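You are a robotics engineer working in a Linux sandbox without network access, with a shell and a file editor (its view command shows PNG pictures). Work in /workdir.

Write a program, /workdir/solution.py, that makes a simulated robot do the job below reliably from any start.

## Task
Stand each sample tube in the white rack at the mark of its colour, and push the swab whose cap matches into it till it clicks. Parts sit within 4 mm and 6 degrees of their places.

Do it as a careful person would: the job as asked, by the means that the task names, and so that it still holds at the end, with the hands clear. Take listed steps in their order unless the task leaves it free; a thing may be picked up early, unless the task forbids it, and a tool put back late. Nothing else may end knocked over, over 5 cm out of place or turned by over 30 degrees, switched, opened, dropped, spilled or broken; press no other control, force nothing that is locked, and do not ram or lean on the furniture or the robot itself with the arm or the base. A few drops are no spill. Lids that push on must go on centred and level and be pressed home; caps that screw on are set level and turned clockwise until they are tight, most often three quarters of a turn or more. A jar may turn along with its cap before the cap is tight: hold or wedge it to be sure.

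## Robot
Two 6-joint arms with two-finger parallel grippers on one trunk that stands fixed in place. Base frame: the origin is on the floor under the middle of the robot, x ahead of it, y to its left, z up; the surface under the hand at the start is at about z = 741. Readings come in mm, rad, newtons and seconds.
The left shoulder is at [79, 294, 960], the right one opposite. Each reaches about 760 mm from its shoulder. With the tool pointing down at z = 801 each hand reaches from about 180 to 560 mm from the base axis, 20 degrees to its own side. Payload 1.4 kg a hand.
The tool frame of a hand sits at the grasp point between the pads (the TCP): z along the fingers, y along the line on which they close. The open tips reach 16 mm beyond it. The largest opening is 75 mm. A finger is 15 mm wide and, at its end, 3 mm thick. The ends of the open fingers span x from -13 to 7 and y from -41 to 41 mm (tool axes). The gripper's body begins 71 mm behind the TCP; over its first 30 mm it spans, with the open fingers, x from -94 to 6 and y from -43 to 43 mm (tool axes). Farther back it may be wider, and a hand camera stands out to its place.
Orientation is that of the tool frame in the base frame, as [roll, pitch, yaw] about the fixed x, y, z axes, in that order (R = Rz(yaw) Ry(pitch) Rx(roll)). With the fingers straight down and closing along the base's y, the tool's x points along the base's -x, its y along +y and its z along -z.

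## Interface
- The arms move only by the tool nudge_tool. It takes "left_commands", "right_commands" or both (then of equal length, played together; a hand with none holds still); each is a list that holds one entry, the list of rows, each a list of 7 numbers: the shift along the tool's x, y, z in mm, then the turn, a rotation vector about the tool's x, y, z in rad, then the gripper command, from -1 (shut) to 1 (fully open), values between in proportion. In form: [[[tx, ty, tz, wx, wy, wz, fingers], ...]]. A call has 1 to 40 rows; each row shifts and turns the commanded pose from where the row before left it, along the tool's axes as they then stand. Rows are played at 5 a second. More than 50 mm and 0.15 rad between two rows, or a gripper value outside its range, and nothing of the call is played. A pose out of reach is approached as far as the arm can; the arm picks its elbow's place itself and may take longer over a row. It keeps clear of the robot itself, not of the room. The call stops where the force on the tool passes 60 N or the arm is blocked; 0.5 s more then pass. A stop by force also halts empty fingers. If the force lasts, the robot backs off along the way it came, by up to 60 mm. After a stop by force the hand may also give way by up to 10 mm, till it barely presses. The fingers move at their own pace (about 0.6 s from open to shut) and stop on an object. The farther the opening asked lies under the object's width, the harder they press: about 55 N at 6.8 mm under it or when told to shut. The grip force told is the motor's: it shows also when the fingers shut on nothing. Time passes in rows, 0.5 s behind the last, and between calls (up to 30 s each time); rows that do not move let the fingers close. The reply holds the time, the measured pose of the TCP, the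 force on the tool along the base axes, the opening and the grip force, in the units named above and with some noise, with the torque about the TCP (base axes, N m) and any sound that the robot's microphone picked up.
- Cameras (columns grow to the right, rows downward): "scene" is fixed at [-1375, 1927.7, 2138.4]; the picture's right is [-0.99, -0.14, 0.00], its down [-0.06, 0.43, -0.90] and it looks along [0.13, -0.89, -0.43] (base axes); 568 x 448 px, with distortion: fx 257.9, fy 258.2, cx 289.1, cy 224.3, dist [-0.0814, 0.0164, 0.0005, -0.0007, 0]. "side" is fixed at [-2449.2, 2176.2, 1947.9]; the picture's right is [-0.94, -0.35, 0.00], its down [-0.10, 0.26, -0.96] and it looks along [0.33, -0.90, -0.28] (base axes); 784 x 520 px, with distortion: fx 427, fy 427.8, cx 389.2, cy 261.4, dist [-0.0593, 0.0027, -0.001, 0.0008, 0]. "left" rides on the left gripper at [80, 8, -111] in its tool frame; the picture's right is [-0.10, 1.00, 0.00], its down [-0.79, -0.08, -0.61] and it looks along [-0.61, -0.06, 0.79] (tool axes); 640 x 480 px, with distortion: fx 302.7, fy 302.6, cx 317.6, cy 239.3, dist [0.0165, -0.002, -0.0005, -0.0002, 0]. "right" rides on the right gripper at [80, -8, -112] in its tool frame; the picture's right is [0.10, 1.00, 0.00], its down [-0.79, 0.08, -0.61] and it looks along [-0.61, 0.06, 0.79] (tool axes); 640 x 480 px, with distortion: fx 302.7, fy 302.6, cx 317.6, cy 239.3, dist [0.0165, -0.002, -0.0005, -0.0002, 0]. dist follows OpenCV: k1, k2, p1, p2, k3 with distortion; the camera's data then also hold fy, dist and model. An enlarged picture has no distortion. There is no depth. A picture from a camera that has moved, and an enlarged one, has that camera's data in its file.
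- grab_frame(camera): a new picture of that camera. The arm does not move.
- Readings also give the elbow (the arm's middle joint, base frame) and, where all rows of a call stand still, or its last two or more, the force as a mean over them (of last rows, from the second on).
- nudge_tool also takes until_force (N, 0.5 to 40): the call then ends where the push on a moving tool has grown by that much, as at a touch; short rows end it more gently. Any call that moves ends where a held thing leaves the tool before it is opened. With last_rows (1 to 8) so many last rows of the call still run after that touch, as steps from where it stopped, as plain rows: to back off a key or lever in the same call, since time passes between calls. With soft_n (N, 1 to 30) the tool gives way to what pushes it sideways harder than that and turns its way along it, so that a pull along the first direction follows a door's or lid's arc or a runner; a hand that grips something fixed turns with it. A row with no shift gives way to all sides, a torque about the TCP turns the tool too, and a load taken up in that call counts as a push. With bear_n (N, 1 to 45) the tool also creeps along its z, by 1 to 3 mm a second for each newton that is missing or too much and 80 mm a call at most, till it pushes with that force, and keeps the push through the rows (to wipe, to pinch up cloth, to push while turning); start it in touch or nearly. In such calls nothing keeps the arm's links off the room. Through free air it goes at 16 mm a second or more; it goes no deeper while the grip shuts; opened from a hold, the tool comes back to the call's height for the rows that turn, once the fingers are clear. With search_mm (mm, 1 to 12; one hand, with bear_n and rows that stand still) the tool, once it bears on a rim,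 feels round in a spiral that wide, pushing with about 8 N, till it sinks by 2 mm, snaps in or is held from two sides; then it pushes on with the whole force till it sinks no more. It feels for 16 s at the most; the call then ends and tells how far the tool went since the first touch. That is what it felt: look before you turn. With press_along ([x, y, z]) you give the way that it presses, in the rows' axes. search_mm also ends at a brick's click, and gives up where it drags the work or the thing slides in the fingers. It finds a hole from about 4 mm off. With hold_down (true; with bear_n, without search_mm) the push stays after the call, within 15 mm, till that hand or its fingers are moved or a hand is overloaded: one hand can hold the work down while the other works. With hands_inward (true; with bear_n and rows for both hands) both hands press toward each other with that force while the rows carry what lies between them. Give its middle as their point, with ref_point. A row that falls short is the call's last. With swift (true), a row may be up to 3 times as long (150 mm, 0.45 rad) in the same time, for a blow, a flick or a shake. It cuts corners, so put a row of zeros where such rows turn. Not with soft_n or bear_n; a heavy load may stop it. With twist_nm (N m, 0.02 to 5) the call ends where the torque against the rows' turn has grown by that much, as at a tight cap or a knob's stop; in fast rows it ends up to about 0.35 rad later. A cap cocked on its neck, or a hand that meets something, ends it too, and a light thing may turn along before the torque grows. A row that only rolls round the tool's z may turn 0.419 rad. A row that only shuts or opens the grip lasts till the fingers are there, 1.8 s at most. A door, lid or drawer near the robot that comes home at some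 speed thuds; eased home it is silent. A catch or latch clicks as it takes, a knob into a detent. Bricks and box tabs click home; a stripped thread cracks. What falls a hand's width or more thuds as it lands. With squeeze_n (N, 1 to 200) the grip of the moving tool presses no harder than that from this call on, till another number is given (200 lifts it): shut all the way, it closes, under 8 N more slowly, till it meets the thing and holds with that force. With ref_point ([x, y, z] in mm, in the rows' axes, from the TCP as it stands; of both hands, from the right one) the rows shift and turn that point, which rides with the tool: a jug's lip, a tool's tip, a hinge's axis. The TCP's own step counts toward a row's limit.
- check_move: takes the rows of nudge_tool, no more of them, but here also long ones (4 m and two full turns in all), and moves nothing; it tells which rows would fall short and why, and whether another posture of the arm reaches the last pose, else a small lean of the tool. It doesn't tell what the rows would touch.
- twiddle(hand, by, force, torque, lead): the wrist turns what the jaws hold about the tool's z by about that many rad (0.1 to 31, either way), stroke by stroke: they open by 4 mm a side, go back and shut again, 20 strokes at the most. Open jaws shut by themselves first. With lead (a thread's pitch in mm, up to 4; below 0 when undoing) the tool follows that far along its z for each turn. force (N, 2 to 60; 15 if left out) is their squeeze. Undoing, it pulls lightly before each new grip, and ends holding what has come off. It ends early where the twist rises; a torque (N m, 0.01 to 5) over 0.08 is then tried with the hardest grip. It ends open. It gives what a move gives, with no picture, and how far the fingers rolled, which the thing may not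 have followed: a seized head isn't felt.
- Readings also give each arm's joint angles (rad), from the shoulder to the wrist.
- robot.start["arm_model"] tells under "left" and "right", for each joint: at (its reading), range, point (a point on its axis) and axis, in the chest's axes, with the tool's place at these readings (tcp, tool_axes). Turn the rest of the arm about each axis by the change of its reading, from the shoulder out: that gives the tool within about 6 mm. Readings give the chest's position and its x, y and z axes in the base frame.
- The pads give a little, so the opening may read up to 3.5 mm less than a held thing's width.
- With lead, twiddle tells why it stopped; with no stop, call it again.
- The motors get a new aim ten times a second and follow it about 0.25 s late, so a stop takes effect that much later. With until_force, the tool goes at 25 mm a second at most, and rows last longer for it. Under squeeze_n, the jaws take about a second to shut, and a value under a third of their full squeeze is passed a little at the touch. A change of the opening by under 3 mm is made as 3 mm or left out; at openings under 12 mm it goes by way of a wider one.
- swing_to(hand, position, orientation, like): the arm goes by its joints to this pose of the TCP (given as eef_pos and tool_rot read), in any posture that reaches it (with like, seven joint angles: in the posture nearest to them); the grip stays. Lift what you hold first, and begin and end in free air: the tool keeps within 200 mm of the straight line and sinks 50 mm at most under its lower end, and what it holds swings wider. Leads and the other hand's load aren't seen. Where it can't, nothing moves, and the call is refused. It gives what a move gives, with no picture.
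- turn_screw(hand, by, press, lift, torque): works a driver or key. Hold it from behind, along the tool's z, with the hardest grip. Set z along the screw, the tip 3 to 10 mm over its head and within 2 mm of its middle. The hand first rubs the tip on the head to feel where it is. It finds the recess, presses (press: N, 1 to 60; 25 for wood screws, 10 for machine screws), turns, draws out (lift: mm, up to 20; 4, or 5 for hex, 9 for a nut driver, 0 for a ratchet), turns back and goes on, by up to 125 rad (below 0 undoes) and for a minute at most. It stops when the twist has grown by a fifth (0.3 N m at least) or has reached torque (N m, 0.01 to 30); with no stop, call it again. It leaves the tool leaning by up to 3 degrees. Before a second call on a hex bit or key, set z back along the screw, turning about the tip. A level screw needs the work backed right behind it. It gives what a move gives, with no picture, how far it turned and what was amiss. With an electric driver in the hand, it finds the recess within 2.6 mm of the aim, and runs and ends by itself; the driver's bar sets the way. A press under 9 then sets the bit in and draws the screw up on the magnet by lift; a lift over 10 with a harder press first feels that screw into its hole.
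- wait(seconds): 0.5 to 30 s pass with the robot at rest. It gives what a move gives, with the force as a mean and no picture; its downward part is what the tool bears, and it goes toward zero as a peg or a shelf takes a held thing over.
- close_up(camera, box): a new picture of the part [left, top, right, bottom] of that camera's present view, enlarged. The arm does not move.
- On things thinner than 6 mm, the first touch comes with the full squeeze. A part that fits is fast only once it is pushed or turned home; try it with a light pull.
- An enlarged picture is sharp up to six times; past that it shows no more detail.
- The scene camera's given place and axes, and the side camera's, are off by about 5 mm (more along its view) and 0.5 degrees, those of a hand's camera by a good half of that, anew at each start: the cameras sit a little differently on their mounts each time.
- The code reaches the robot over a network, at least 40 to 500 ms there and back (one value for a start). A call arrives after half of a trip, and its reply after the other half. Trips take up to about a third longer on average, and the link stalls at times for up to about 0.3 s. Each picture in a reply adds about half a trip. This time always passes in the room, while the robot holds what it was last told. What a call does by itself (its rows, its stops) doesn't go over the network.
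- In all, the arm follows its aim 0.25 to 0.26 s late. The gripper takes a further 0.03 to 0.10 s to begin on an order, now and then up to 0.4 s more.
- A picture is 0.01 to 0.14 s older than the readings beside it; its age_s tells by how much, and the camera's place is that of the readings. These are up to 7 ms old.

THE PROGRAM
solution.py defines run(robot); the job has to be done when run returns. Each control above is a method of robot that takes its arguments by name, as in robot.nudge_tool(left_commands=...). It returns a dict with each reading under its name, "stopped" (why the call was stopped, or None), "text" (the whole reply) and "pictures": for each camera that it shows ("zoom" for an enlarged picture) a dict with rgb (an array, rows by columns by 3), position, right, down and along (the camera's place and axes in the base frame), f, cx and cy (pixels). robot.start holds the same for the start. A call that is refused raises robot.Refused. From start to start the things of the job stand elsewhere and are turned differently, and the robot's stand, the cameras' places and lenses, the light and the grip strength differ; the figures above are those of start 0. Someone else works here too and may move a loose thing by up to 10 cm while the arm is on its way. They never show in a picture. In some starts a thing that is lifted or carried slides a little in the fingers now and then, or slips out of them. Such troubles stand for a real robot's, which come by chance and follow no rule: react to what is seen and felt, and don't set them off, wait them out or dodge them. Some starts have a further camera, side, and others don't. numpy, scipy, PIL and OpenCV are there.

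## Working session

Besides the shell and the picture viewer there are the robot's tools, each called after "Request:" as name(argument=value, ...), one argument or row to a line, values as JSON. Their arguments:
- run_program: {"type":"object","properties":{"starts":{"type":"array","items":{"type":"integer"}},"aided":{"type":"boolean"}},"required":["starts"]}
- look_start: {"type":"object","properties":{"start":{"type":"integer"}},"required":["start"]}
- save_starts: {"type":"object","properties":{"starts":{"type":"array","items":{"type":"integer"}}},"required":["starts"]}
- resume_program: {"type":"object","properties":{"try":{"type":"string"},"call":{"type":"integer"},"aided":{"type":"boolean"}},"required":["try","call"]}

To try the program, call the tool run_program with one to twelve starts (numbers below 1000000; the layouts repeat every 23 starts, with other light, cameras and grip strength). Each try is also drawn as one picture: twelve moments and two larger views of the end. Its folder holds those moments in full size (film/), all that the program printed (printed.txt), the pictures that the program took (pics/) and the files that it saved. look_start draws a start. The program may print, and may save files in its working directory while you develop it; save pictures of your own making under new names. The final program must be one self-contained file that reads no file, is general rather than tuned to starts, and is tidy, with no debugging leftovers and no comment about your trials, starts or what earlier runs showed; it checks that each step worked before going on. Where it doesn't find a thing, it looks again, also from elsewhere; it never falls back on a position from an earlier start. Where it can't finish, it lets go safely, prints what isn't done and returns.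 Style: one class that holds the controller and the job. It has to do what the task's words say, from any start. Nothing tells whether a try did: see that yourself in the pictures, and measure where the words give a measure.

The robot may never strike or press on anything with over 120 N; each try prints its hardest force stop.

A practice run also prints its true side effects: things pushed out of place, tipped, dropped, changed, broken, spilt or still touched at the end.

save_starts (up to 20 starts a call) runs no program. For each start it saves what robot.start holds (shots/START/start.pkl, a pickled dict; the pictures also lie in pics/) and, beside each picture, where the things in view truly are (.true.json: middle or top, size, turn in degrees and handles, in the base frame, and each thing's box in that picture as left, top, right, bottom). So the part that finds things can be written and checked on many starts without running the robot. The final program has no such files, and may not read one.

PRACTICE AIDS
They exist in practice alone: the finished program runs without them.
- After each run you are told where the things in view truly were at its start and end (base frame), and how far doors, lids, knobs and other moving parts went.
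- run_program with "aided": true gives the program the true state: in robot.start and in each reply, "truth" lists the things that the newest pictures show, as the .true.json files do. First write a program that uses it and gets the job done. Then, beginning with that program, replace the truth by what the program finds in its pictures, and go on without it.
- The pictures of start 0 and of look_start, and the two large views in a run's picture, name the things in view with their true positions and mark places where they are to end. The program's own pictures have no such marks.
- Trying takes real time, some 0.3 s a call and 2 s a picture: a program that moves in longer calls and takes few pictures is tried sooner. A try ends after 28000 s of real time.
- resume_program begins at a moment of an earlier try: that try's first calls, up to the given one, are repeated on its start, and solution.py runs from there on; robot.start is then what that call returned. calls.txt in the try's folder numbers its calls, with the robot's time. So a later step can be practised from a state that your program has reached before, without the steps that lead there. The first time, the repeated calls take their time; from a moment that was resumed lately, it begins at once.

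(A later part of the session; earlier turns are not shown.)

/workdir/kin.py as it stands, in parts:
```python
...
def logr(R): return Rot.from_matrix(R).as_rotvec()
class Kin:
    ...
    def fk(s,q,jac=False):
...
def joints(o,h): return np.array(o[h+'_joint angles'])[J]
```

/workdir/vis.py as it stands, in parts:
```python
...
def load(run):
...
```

View /workdir/tmp/m1.png

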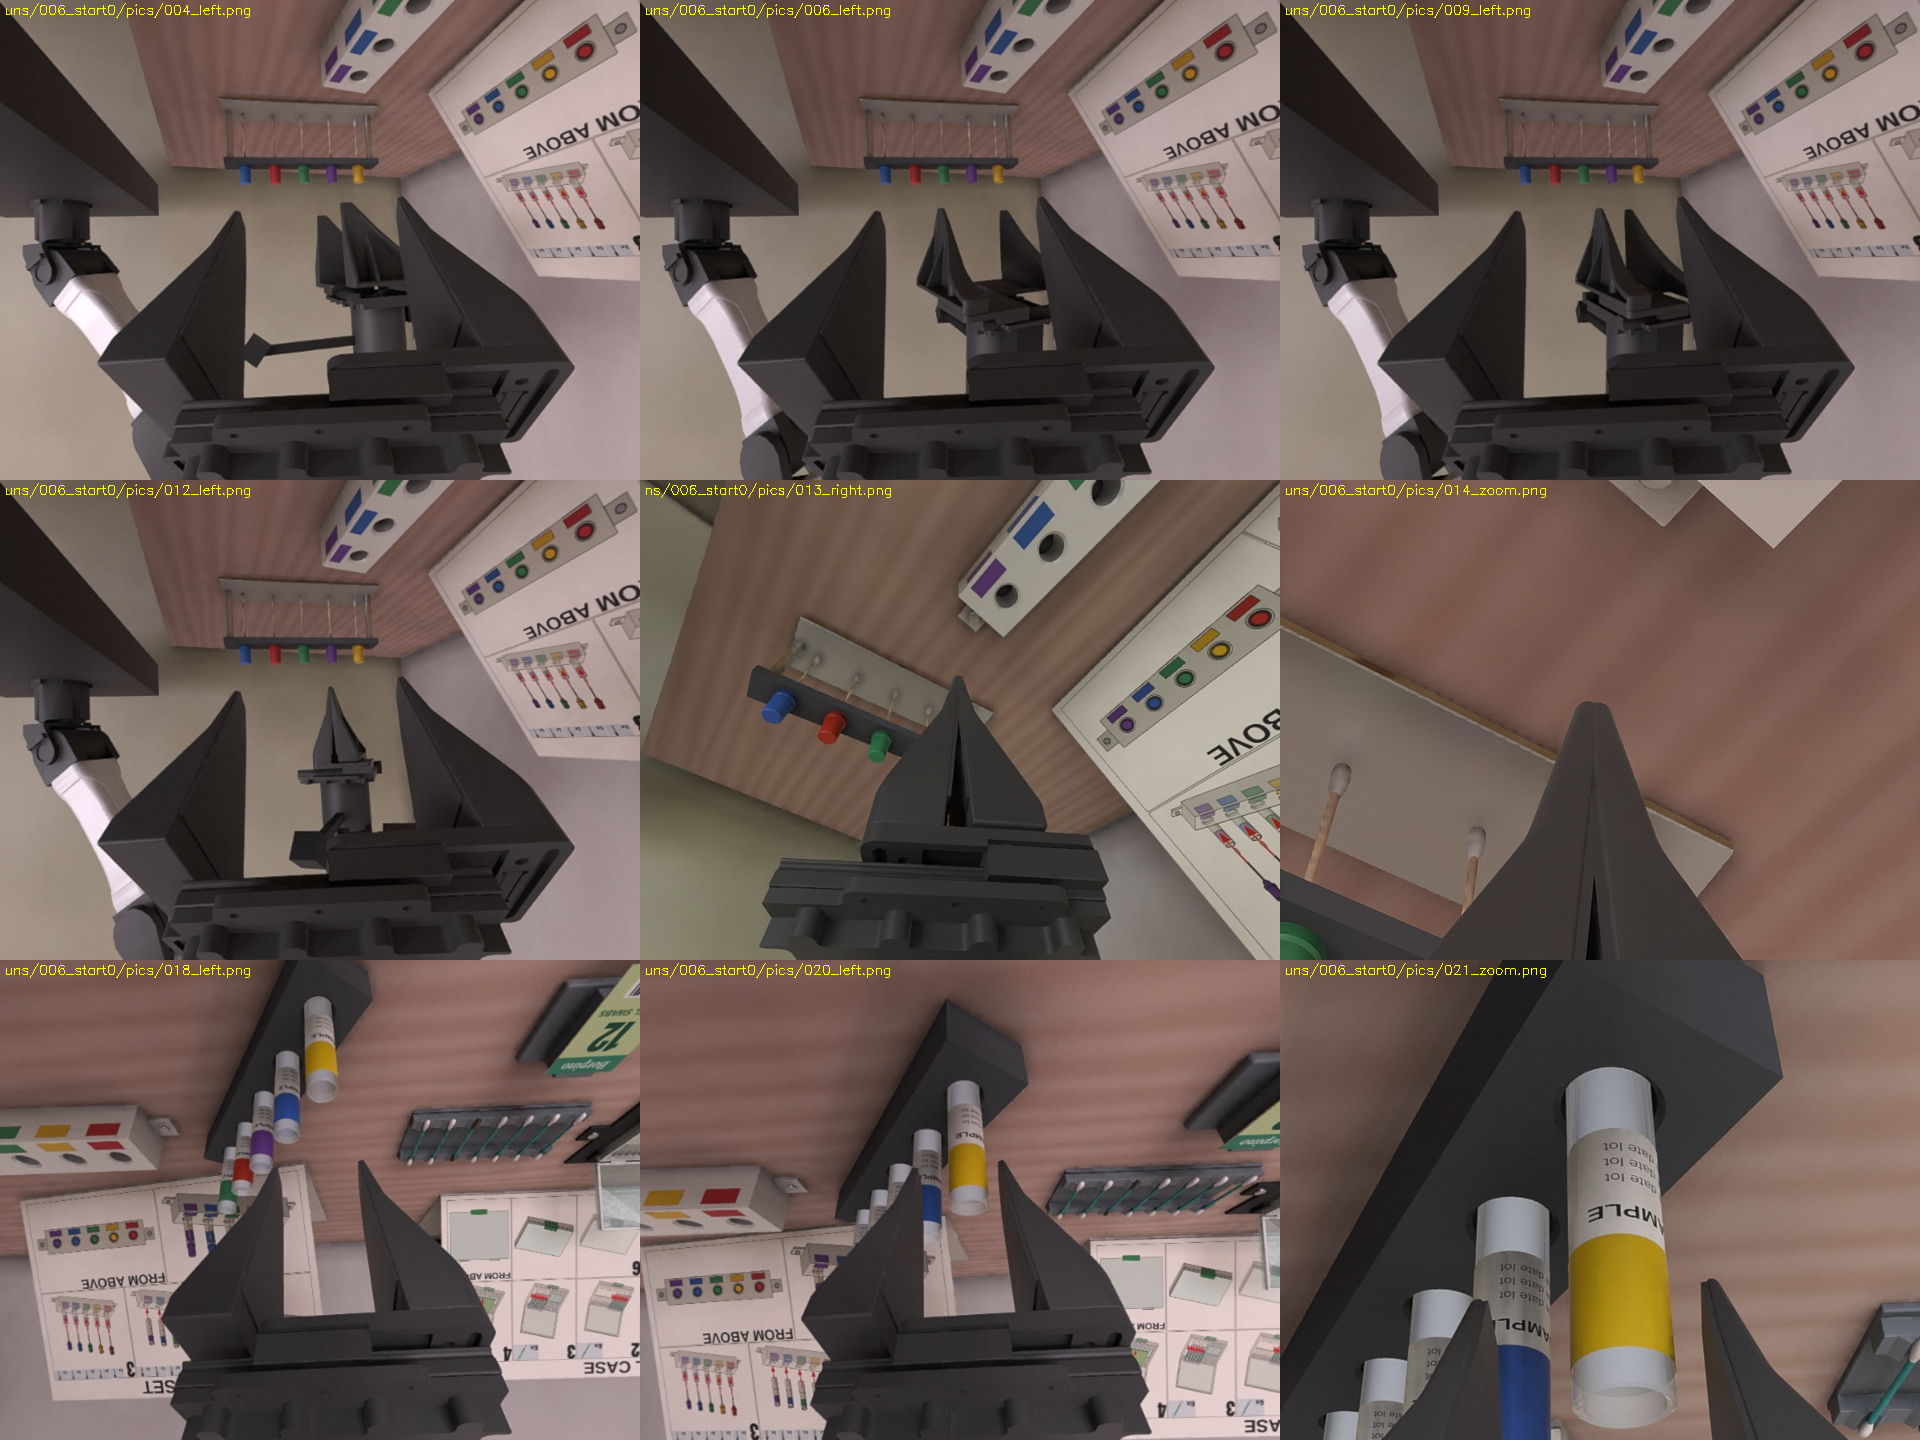

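View /workdir/tmp/m2.png

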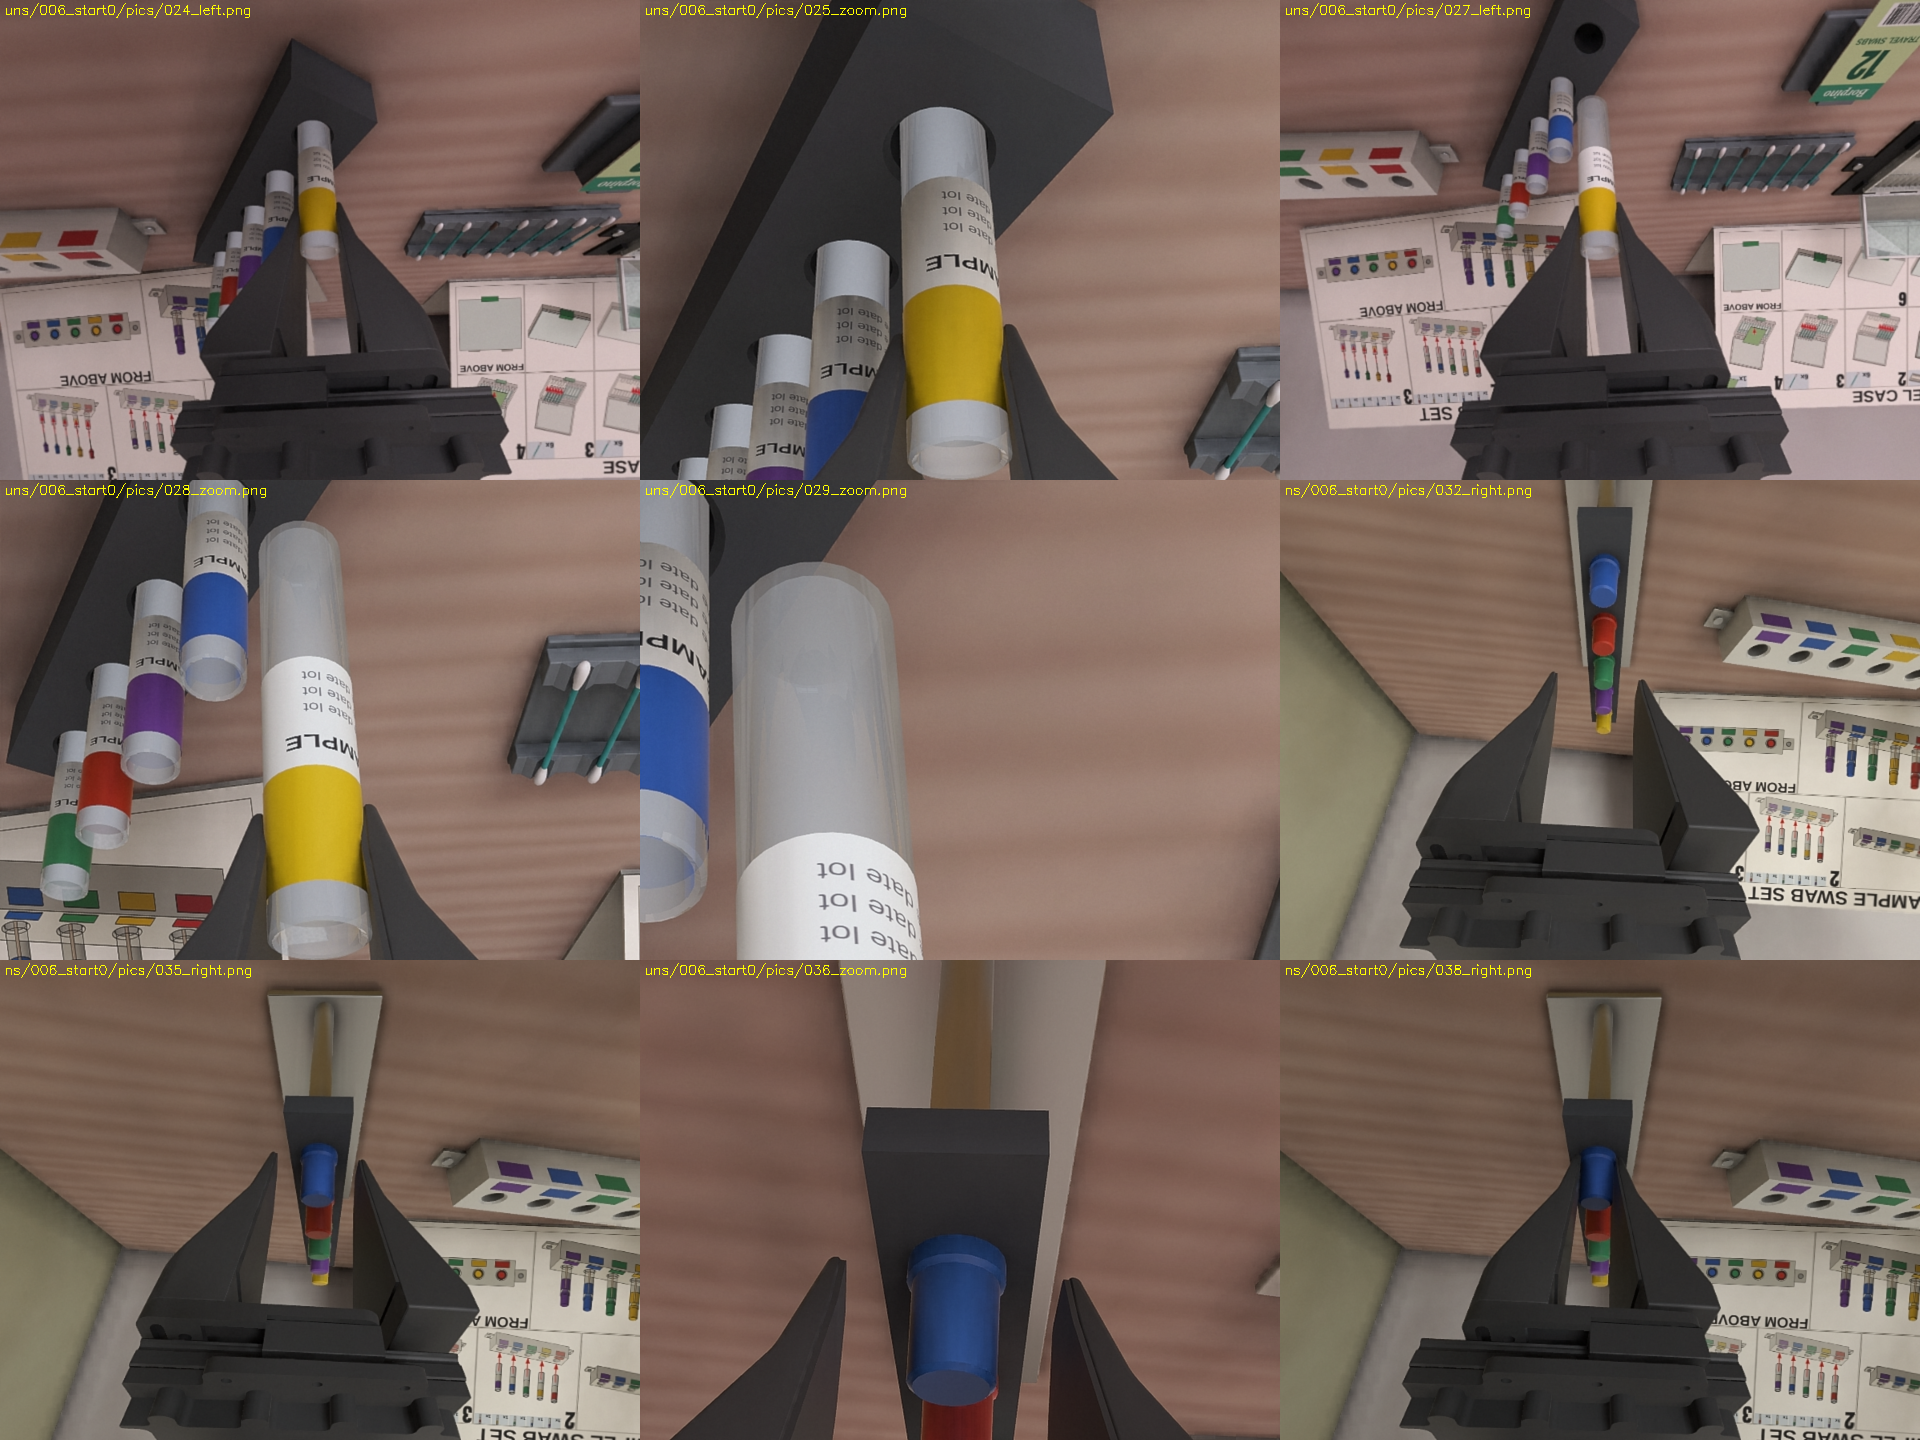

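View /workdir/tmp/m3.png

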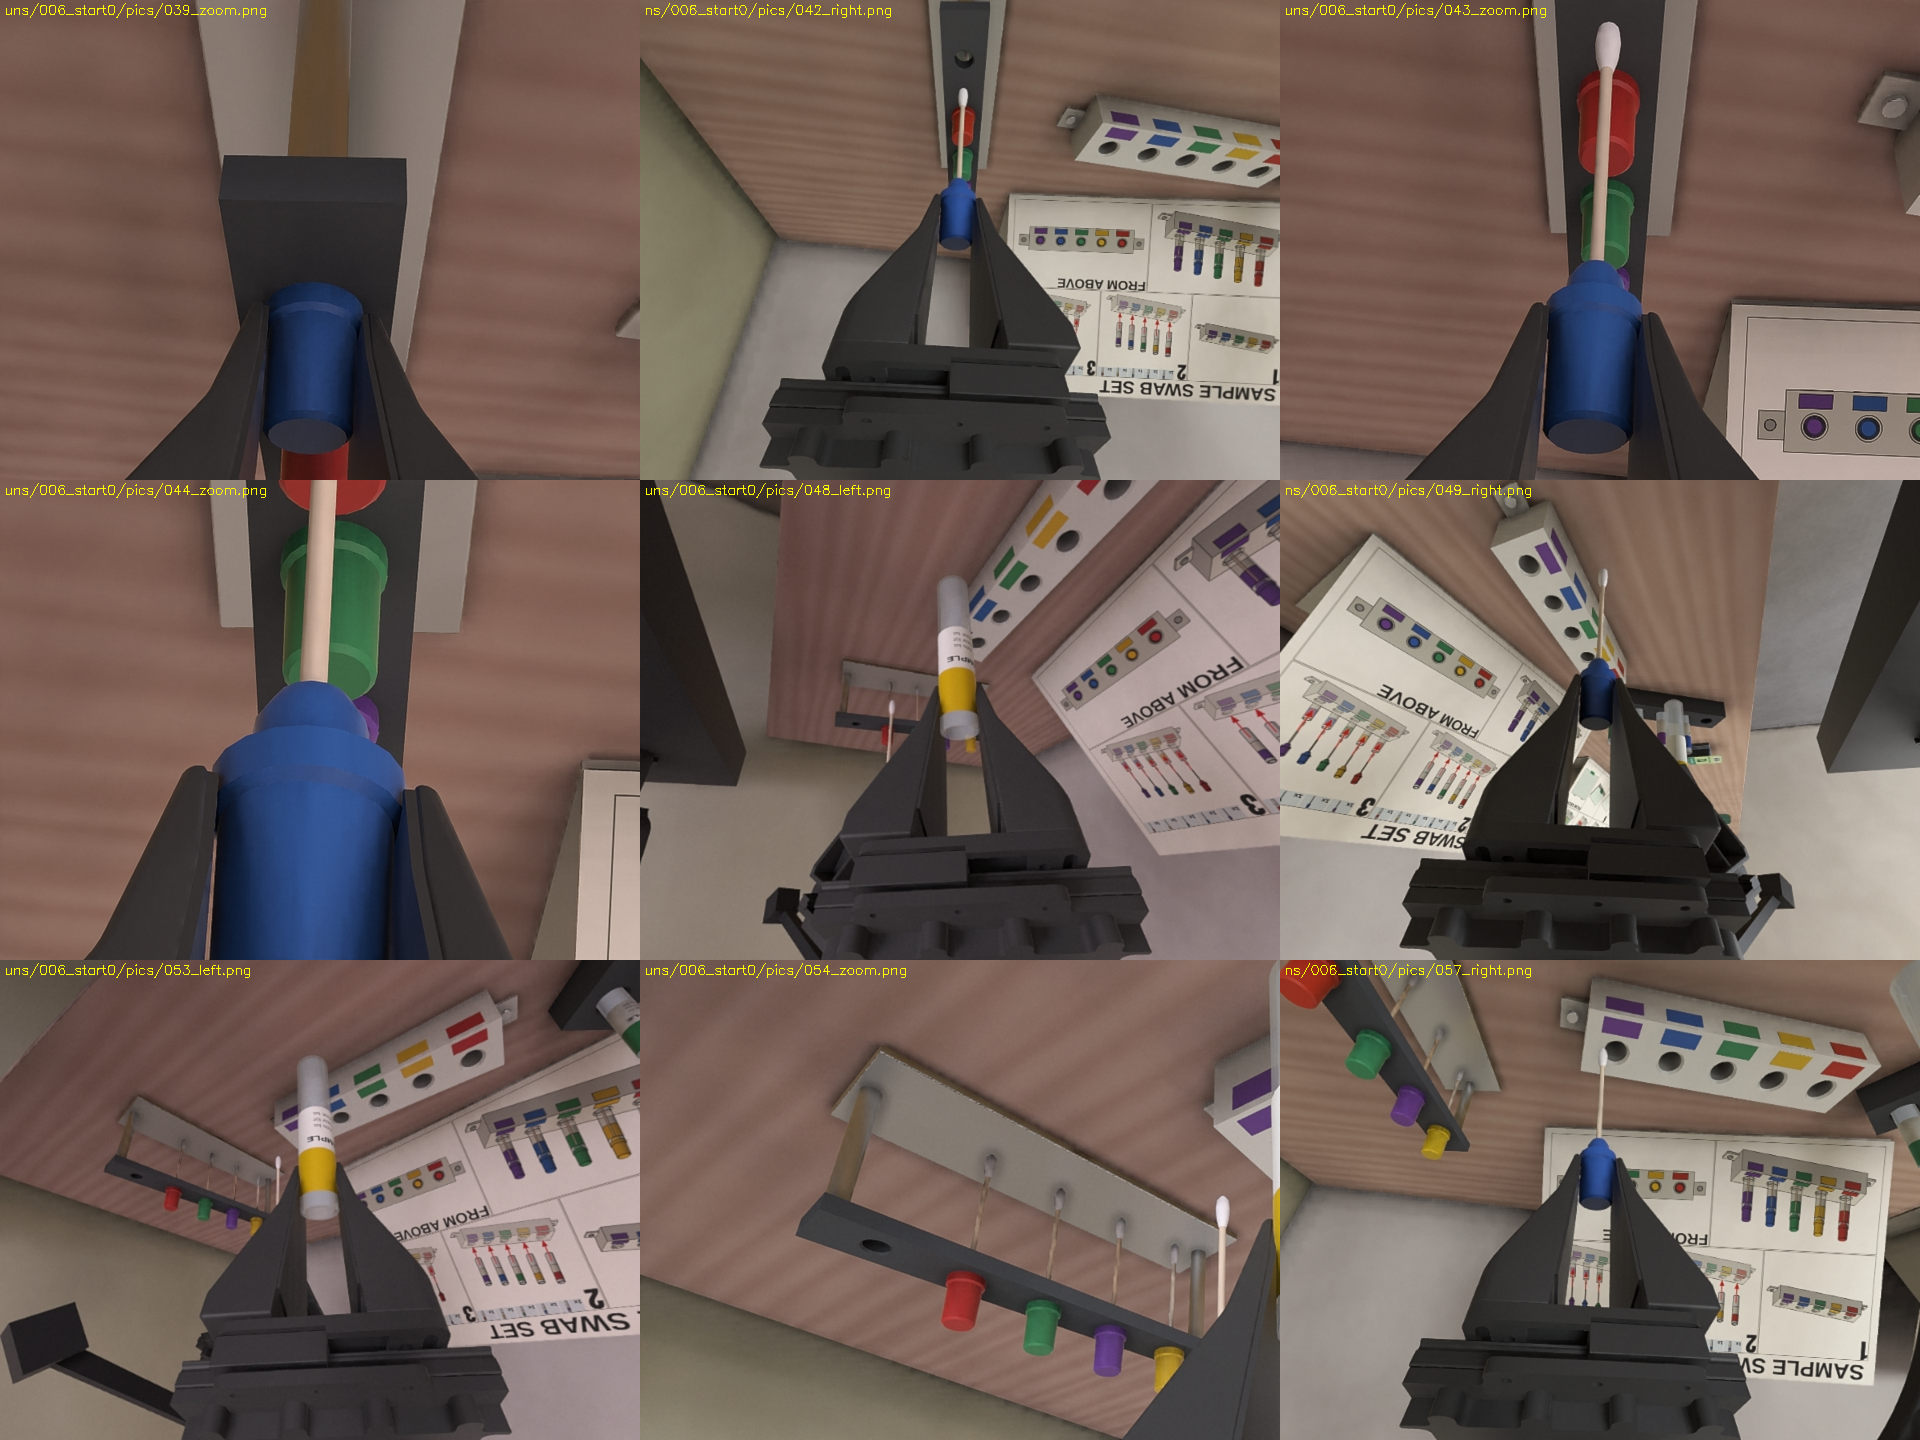

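```bash
cd /workdir; cat > t7.py <<'E'
from vis import *
for run in ['003_start0','004_start0']+[f'005_start{s}' for s in range(23,35)]:
    L=pickle.load(open(f'runs/{run}/log.pkl','rb')); K={h:Kin(L[0][2],h) for h in('left','right')}
    X=[];Y=[]
    for n,kw,o in L[1:]:
        for h in K:
            if h+'_commands' in kw or (n=='wait' and h=='left'):
                q=joints(o,h); p,R,Jm=K[h].fk(q,True); Jm[:3]/=1000
                X.append(q-o['qc'][h]); Y.append(Jm.T@np.r_[o[h+'_ft_force'],o[h+'_torque']])
    X=np.array(X);Y=np.array(Y)
    print(run,'kp',(X*Y).sum(0)/(X*X).sum(0),'rms dq',np.degrees(np.sqrt((X*X).mean(0))),'rms tau',np.sqrt((Y*Y).mean(0)))
E
python3 t7.py
cat > t8.py <<'E'
from vis import *
g,out=pickle.load(open('tmp/ba1.pkl','rb')); st=pickle.load(open('shots/0/start.pkl','rb'))
def sk(v): return np.array([[0,-v[2],v[1]],[v[2],0,-v[0]],[-v[1],v[0],0]])
def basis(K,q,pc,sig):
    p,R,Jm=K.fk(q,True); Jc=Jm.copy(); Jc[:3]+=np.cross(Jm[3:].T,pc-p).T
    rotT=np.vstack([-sk(pc-p),np.eye(3)]); tr=np.vstack([np.eye(3),np.zeros((3,3))])
    q0=np.radians([15,20,85,65,90,0])
    B=dict(off=Jc,gain=Jc*(q-q0),rot_tool=rotT@R,rot_base=rotT,tr_tool=tr@R,tr_base=tr,wrist=rotT@Jm[3:],pos=tr@Jm[:3],lin=np.hstack([tr*x for x in (p-[400,0,900])/300]),wg=rotT@Jm[3:]*(q-q0),pg=tr@Jm[:3]*(q-q0),sin=np.hstack([Jc*np.sin(2*q),Jc*np.cos(2*q)]))
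    return np.hstack([B[k]*s for k,s in sig.items()])
from scipy.optimize import minimize
names=['off','gain','rot_tool','rot_base','tr_tool','tr_base','wrist','pos','lin','wg','pg','sin']; s0=np.array([.01,.01,.02,.02,2,2,.01,.01,2,.01,.01,.005])
data=[]
for h in ['left','right']:
    K=Kin(st,h); O=[o for o in out if o['hand']==h and o['sd'][:3].max()<1.7]
    y=np.concatenate([np.r_[o['p']-o['rp'],logr(o['R']@o['rR'].T)] for o in O]); sd=np.concatenate([np.r_[o['sd'][:3],o['sd'][3:]/300] for o in O])
    G={k:np.vstack([basis(K,o['q'],o['rp'],{k:1}) for o in O]) for k in names}
    data.append((y,sd,{k:B@B.T for k,B in G.items()}))
def nll(x):
    t=0
    for y,sd,G in data:
        n=len(y)//6; C=sum(G[k]*(s*np.exp(a))**2 for k,s,a in zip(names,s0,x))+np.diag((sd*.7)**2+np.tile([np.exp(x[-2])]*3+[.002*np.exp(x[-1])]*3,n)**2)
        t+=y@np.linalg.solve(C,y)+np.linalg.slogdet(C)[1]
    return t/2+.02*x@x
r=minimize(nll,np.zeros(len(names)+2),method='L-BFGS-B'); print(r.fun,{k:round(float(s*np.exp(a)),4) for k,s,a in zip(names,s0,r.x)},np.exp(r.x[-2:])*[1,.002*57.3])
E
python3 t8.py
```

```text
003_start0 kp [ 36.97 -54.42 101.97 -42.98   2.4    6.14] rms dq [0.08 0.27 0.29 0.65 0.32 0.37] rms tau [0.24 0.63 1.46 1.09 0.1  0.06]
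004_start0 kp [ 24.3  -80.63 135.27 -78.52   1.01   8.37] rms dq [0.11 0.32 0.32 0.49 0.49 0.54] rms tau [0.33 0.71 1.55 1.19 0.11 0.15]
005_start23 kp [ -3.82 -50.47  54.96 -24.02  -0.29   7.65] rms dq [0.25 0.28 0.26 0.6  0.39 0.45] rms tau [0.19 0.33 1.07 0.67 0.1  0.08]
005_start24 kp [   1.13 -121.1   276.89  -62.93    0.86    6.62] rms dq [0.19 0.13 0.13 0.51 0.52 0.57] rms tau [0.16 0.39 1.15 0.65 0.12 0.09]
005_start25 kp [  5.61 -40.59 126.52 -34.47  -1.79   8.76] rms dq [0.15 0.26 0.35 0.65 0.39 0.61] rms tau [0.12 0.36 1.24 0.79 0.09 0.1 ]
005_start26 kp [ 36.24 -45.48 100.19 -18.1    1.66   8.14] rms dq [0.11 0.28 0.3  0.68 0.55 0.53] rms tau [0.17 0.32 0.86 0.47 0.15 0.09]
005_start27 kp [ 18.09 -78.37 265.69 -35.01  -2.73   5.28] rms dq [0.16 0.25 0.2  0.64 0.58 0.64] rms tau [0.12 0.39 1.2  0.72 0.08 0.07]
005_start28 kp [ -5.97   4.01  40.66 -29.48  -1.09   3.75] rms dq [0.34 0.28 0.32 0.69 0.41 0.48] rms tau [0.14 0.34 1.09 0.69 0.1  0.08]
005_start29 kp [ 16.82 -52.58 177.76 -46.55  -0.04   7.36] rms dq [0.19 0.2  0.23 0.6  0.61 0.53] rms tau [0.13 0.34 1.14 0.71 0.1  0.1 ]
005_start30 kp [ 20.39 -52.98 141.35 -28.     4.96   8.43] rms dq [0.1  0.26 0.34 0.56 0.46 0.58] rms tau [0.18 0.27 0.87 0.56 0.11 0.09]
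005_start31 kp [ 23.47 -25.2  138.35 -39.39   8.3    6.57] rms dq [0.08 0.16 0.21 0.59 0.54 0.48] rms tau [0.18 0.31 0.95 0.6  0.11 0.08]
005_start32 kp [-21.86  27.04  43.8  -48.9   -0.31   5.51] rms dq [0.15 0.2  0.42 0.77 0.42 0.35] rms tau [0.19 0.33 1.21 0.75 0.1  0.06]
005_start33 kp [  9.33 -34.73  64.22 -40.6   -0.97   5.74] rms dq [0.23 0.42 0.35 0.49 0.39 0.53] rms tau [0.12 0.26 0.95 0.59 0.09 0.06]
005_start34 kp [ 28.47 -48.33  55.86 -46.     3.56   6.74] rms dq [0.15 0.09 0.19 0.6  0.42 0.67] rms tau [0.18 0.27 0.98 0.65 0.12 0.09]
-362.78354743416105 {'off': 0.0233, 'gain': 0.0006, 'rot_tool': 0.0045, 'rot_base': 0.0134, 'tr_tool': 1.8351, 'tr_base': 4.5547, 'wrist': 0.0013, 'pos': 0.001, 'lin': 1.0227, 'wg': 0.0014, 'pg': 0.0006, 'sin': 0.0002} [0.33 0.09]
```

```bash
cd /workdir && ls -la . runs tmp shots | head -100 && cat kin.py devlib.py vis.py
```

```text
.:
total 124
drwxr-xr-x  7 agent agent 4096 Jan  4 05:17 .
drwxr-xr-x 22 root  root  4096 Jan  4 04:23 ..
-rw-r--r--  1 agent agent 8576 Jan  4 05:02 ba.py
-rw-r--r--  1 agent agent 4118 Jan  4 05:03 ba2.py
-rw-r--r--  1 agent agent 2931 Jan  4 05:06 devlib.py
-rw-r--r--  1 agent agent 1286 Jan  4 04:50 e1.py
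-rw-r--r--  1 agent agent  638 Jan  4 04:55 e2.py
-rw-r--r--  1 agent agent  986 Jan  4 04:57 e3.py
-rw-r--r--  1 agent agent  263 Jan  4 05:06 e4.py
-rw-r--r--  1 agent agent 2458 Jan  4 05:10 e5.py
-rw-r--r--  1 agent agent 1767 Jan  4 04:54 kin.py
-rw-r--r--  1 agent agent  751 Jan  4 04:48 mont.py
drwxr-xr-x  2 agent agent 4096 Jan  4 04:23 pics
drwxr-xr-x 18 agent agent 4096 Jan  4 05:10 runs
drwxr-xr-x 14 agent agent 4096 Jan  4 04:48 shots
-rw-r--r--  1 agent agent 7164 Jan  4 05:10 solution.py
drwxr-xr-x  3 agent agent 4096 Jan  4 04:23 start0
-rw-r--r--  1 agent agent  597 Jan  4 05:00 t1.py
-rw-r--r--  1 agent agent  470 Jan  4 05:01 t2.py
-rw-r--r--  1 agent agent 1373 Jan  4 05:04 t3.py
-rw-r--r--  1 agent agent  219 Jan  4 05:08 t4.py
-rw-r--r--  1 agent agent 2146 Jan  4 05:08 t5.py
-rw-r--r--  1 agent agent  640 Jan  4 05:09 t6.py
-rw-r--r--  1 agent agent  638 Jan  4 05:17 t7.py
-rw-r--r--  1 agent agent 1751 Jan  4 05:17 t8.py
drwxr-xr-x  2 agent agent 4096 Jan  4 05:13 tmp
-rw-r--r--  1 agent agent 1730 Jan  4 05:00 vis.py

runs:
total 72
drwxr-xr-x 18 agent agent 4096 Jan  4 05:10 .
drwxr-xr-x  7 agent agent 4096 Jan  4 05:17 ..
drwxr-xr-x  4 agent agent 4096 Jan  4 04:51 002_start0
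drwxr-xr-x  4 agent agent 4096 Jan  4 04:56 003_start0
drwxr-xr-x  4 agent agent 4096 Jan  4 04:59 004_start0
drwxr-xr-x  4 agent agent 4096 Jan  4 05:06 005_start23
drwxr-xr-x  4 agent agent 4096 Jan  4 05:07 005_start24
drwxr-xr-x  4 agent agent 4096 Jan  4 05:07 005_start25
drwxr-xr-x  4 agent agent 4096 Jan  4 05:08 005_start26
drwxr-xr-x  4 agent agent 4096 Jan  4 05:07 005_start27
drwxr-xr-x  4 agent agent 4096 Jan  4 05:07 005_start28
drwxr-xr-x  4 agent agent 4096 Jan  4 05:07 005_start29
drwxr-xr-x  4 agent agent 4096 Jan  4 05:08 005_start30
drwxr-xr-x  4 agent agent 4096 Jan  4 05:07 005_start31
drwxr-xr-x  4 agent agent 4096 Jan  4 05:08 005_start32
drwxr-xr-x  4 agent agent 4096 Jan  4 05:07 005_start33
drwxr-xr-x  4 agent agent 4096 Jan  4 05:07 005_start34
drwxr-xr-x  4 agent agent 4096 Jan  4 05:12 006_start0

shots:
total 56
drwxr-xr-x 14 agent agent 4096 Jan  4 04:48 .
drwxr-xr-x  7 agent agent 4096 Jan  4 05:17 ..
drwxr-xr-x  3 agent agent 4096 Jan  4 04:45 0
drwxr-xr-x  3 agent agent 4096 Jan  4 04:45 1
drwxr-xr-x  3 agent agent 4096 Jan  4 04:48 10
drwxr-xr-x  3 agent agent 4096 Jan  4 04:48 11
drwxr-xr-x  3 agent agent 4096 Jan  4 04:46 2
drwxr-xr-x  3 agent agent 4096 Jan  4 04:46 3
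drwxr-xr-x  3 agent agent 4096 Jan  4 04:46 4
drwxr-xr-x  3 agent agent 4096 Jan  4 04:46 5
drwxr-xr-x  3 agent agent 4096 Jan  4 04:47 6
drwxr-xr-x  3 agent agent 4096 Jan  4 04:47 7
drwxr-xr-x  3 agent agent 4096 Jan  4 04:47 8
drwxr-xr-x  3 agent agent 4096 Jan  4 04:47 9

tmp:
total 9560
drwxr-xr-x 2 agent agent    4096 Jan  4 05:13 .
drwxr-xr-x 7 agent agent    4096 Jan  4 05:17 ..
-rw-r--r-- 1 agent agent   20103 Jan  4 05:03 ba0.pkl
-rw-r--r-- 1 agent agent   22426 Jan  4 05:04 ba1.pkl
-rw-r--r-- 1 agent agent    4980 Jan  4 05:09 layouts.pkl
-rw-r--r-- 1 agent agent 3317320 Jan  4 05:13 m1.png
-rw-r--r-- 1 agent agent 3222046 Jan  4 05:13 m2.png
-rw-r--r-- 1 agent agent 3183999 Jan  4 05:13 m3.png
import numpy as np
from scipy.spatial.transform import Rotation as Rot
np.set_printoptions(precision=2, suppress=True, linewidth=170)
J=[0,1,3,4,5,6]
def rotv(v):
    t=np.linalg.norm(v)
    if t<1e-12: return np.eye(3)
    k=np.asarray(v)/t; K=np.array([[0,-k[2],k[1]],[k[2],0,-k[0]],[-k[1],k[0],0]])
    return np.eye(3)+np.sin(t)*K+(1-np.cos(t))*K@K
def logr(R): return Rot.from_matrix(R).as_rotvec()
class Kin:
    def __init__(s,start,h):
        m=start['arm_model'][h]; c=np.array(start['chest position'])
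        s.at=np.array(m['at'])[J]; s.rng=np.array(m['range'])[J]; s.pt=np.array(m['point'])[J]+c
        s.ax=np.array(m['axis'])[J]; s.ax/=np.linalg.norm(s.ax,axis=1)[:,None]
        s.p0=np.array(m['tcp'])+c; s.R0=Rot.from_matrix(np.array(m['tool_axes']).T).as_matrix()
    def fk(s,q,jac=False):
        R=np.eye(3); t=np.zeros(3); A=[];P=[]
        for i in range(6):
            A.append(R@s.ax[i]); P.append(R@s.pt[i]+t)
            Ri=rotv(s.ax[i]*(q[i]-s.at[i])); t=t+R@(s.pt[i]-Ri@s.pt[i]); R=R@Ri
        p=R@s.p0+t; Rt=R@s.R0
        if jac:
            A=np.array(A);P=np.array(P)
            return p,Rt,np.vstack([np.cross(A,p-P).T,A.T])
        return p,Rt
    def ik(s,p,R,q=None,margin=0.):
        q=(s.at if q is None else q).copy()
        for it in range(60):
            p1,R1,Jm=s.fk(q,True); e=np.r_[p-p1,200*logr(R@R1.T)]; Jm[3:]*=200
            if np.linalg.norm(e)<0.01: break
            dq=np.linalg.solve(Jm.T@Jm+20*np.eye(6),Jm.T@e); dq*=min(1,0.4/np.abs(dq).max())
            q=np.clip(q+dq,s.rng[:,0]+margin,s.rng[:,1]-margin)
        return q,np.linalg.norm(e)
def pose(o,h): return np.array(o[h+'_eef_pos']),Rot.from_euler('xyz',o[h+'_tool_rot']).as_matrix()
def joints(o,h): return np.array(o[h+'_joint angles'])[J]
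import cv2, pickle, time
def Rz(a): return Rot.from_euler('z',a,degrees=True).as_matrix()
def Ry(a): return Rot.from_euler('y',a,degrees=True).as_matrix()
def Rx(a): return Rot.from_euler('x',a,degrees=True).as_matrix()
DOWN=np.diag([-1.,1,-1])
def ori(yaw,tilt,roll=0): return Rz(yaw)@Ry(-tilt)@Rx(roll)@DOWN
class Dev:
    def __init__(s,robot):
        s.r=robot; s.last=robot.start; s.log=[]; s.g={'left':1.,'right':1.}
        s.K={h:Kin(robot.start,h) for h in s.g}
        s.cmd={h:pose(robot.start,h) for h in s.g}; s.qc={h:joints(robot.start,h) for h in s.g}
        s.rec('start',{},robot.start)
    def rec(s,name,kw,o):
        d={k:v for k,v in o.items() if k!='pictures'}
        d['pictures']={c:{a:(cv2.imencode('.png',b[:,:,::-1])[1] if a=='rgb' else b) for a,b in p.items()} for c,p in (o.get('pictures') or {}).items()}
        d['qc']={h:q.copy() for h,q in s.qc.items()}
        s.log.append((name,kw,d))
    def call(s,name,**kw):
        o=getattr(s.r,name)(**kw); s.rec(name,kw,o)
        if 'left_eef_pos' in o: s.last=o
        return o
    def save(s): pickle.dump(s.log,open('log.pkl','wb'))
    def rows(s,h,p,R,step=30,ang=0.12,g=None):
        p0,R0=s.cmd[h]; rv=logr(R0.T@R); d=np.array(p)-p0
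        n=int(max(1,np.ceil(np.linalg.norm(d)/step),np.ceil(np.linalg.norm(rv)/ang)))
        if g is not None: s.g[h]=g
        out=[];Rc=R0
        for i in range(n):
            out.append([*map(float,Rc.T@d/n),*map(float,rv/n),s.g[h]]); Rc=Rc@rotv(rv/n)
            s.qc[h],e=s.K[h].ik(p0+d*(i+1)/n,Rc,s.qc[h])
            if e>1: print('IK short',e)
        s.cmd[h]=(np.array(p,float),R)
        return out
    def show(s,h,tag=''):
        o=s.last; p1,R1=pose(o,h); p,R=s.cmd[h]
        if not QUIET: print(tag,h,'t',o['time_s'],'err',p1-p,np.degrees(logr(R1@R.T)),'dq',np.degrees(joints(o,h)-s.qc[h]),'F',o[h+'_ft_force'],o['stopped'] or '','SHORT' if 'out of reach' in o['text'] else '')
    def move(s,h,p,R,step=30,g=None,hold=0,**kw):
        rows=s.rows(h,p,R,step,g=g)
        rows+=[[0.]*6+[s.g[h]]]*hold
        o=s.call('nudge_tool',**{h+'_commands':[rows]},**kw)
        s.show(h,'move')
        return o
    def wait(s,h,t):
        s.call('wait',seconds=t); s.show(h,'wait')
    def campose(s,h):
        pic=s.r.start['pictures'][h]; p,R=pose(s.r.start,h)
        return R.T@(pic['position']-p), R.T@np.array([pic['right'],pic['down'],pic['along']]).T
    def lookpose(s,h,X,R,D,v=120):
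        t,C=s.campose(h); ray=np.array([0,(v-240)/303,1]); ray/=np.linalg.norm(ray)
        return np.array(X)-R@(t+C@ray*D)
    def look(s,h,X,yaw,tilt,D,zoom=None,roll=0,zmin=875):
        R=ori(yaw,tilt,roll); p=s.lookpose(h,X,R,D)
        if p[2]<zmin: print('low',p); return
        q,e=s.K[h].ik(p,R,s.qc[h],0.03)
        if e>1: print('unreach',p,yaw,tilt,e); return
        s.move(h,p,R,hold=5); s.call('grab_frame',camera=h)
        for b in zoom or []: s.call('close_up',camera=h,box=b)
from kin import *
import cv2, pickle
class View:
    def __init__(s,pic):
        rgb=pic['rgb']
        if rgb.ndim<3: rgb=cv2.imdecode(rgb,1)[:,:,::-1]
        s.rgb=np.ascontiguousarray(rgb); s.img=s.rgb.astype(np.float32)
        s.f=np.array([pic['f'],pic.get('fy',pic['f'])]); s.c=np.array([pic['cx'],pic['cy']]); s.k=np.array(pic.get('dist',np.zeros(5)),float)
        s.p=np.array(pic['position'],float); s.R=Rot.from_matrix(np.array([pic['right'],pic['down'],pic['along']]).T).as_matrix()
        s.size=np.array(s.rgb.shape[1::-1])
    def pix(s,Y):
        x=Y[...,:2]/np.maximum(Y[...,2:],1e-3); r2=np.minimum((x*x).sum(-1,keepdims=True),3); k=s.k
        xy=x[...,:1]*x[...,1:]
        x=x*(1+k[0]*r2+k[1]*r2*r2)+np.concatenate([2*k[2]*xy+k[3]*(r2+2*x[...,:1]**2),k[2]*(r2+2*x[...,1:]**2)+2*k[3]*xy],-1)
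        return x*s.f+s.c
    def proj(s,X,p=None,R=None):
        return s.pix((np.asarray(X,float)-(s.p if p is None else p))@(s.R if R is None else R))
    def ray(s,uv):
        uv=np.asarray(uv,float); x=(uv-s.c)/s.f
        for i in range(4):
            Y=np.concatenate([x,np.ones_like(x[...,:1])],-1); x=x+(uv-s.pix(Y))/s.f
        Y=np.concatenate([x,np.ones_like(x[...,:1])],-1)
        return Y/np.linalg.norm(Y,axis=-1,keepdims=True)
    def onplane(s,uv,z):
        d=s.ray(uv)@s.R.T
        return s.p+d*((z-s.p[2])/d[...,2:])
def load(run):
    L=pickle.load(open(f'runs/{run}/log.pkl','rb')); out=[]; last=None
    for i,(n,kw,o) in enumerate(L):
        if 'left_eef_pos' in o: last=o
        for c,pic in o['pictures'].items():
            if c in('scene','side'): continue
            v=View(pic); v.hand=kw.get('camera',c); v.zoom=c=='zoom'; v.call=i; v.o=last; out.append(v)
    return L,out
```

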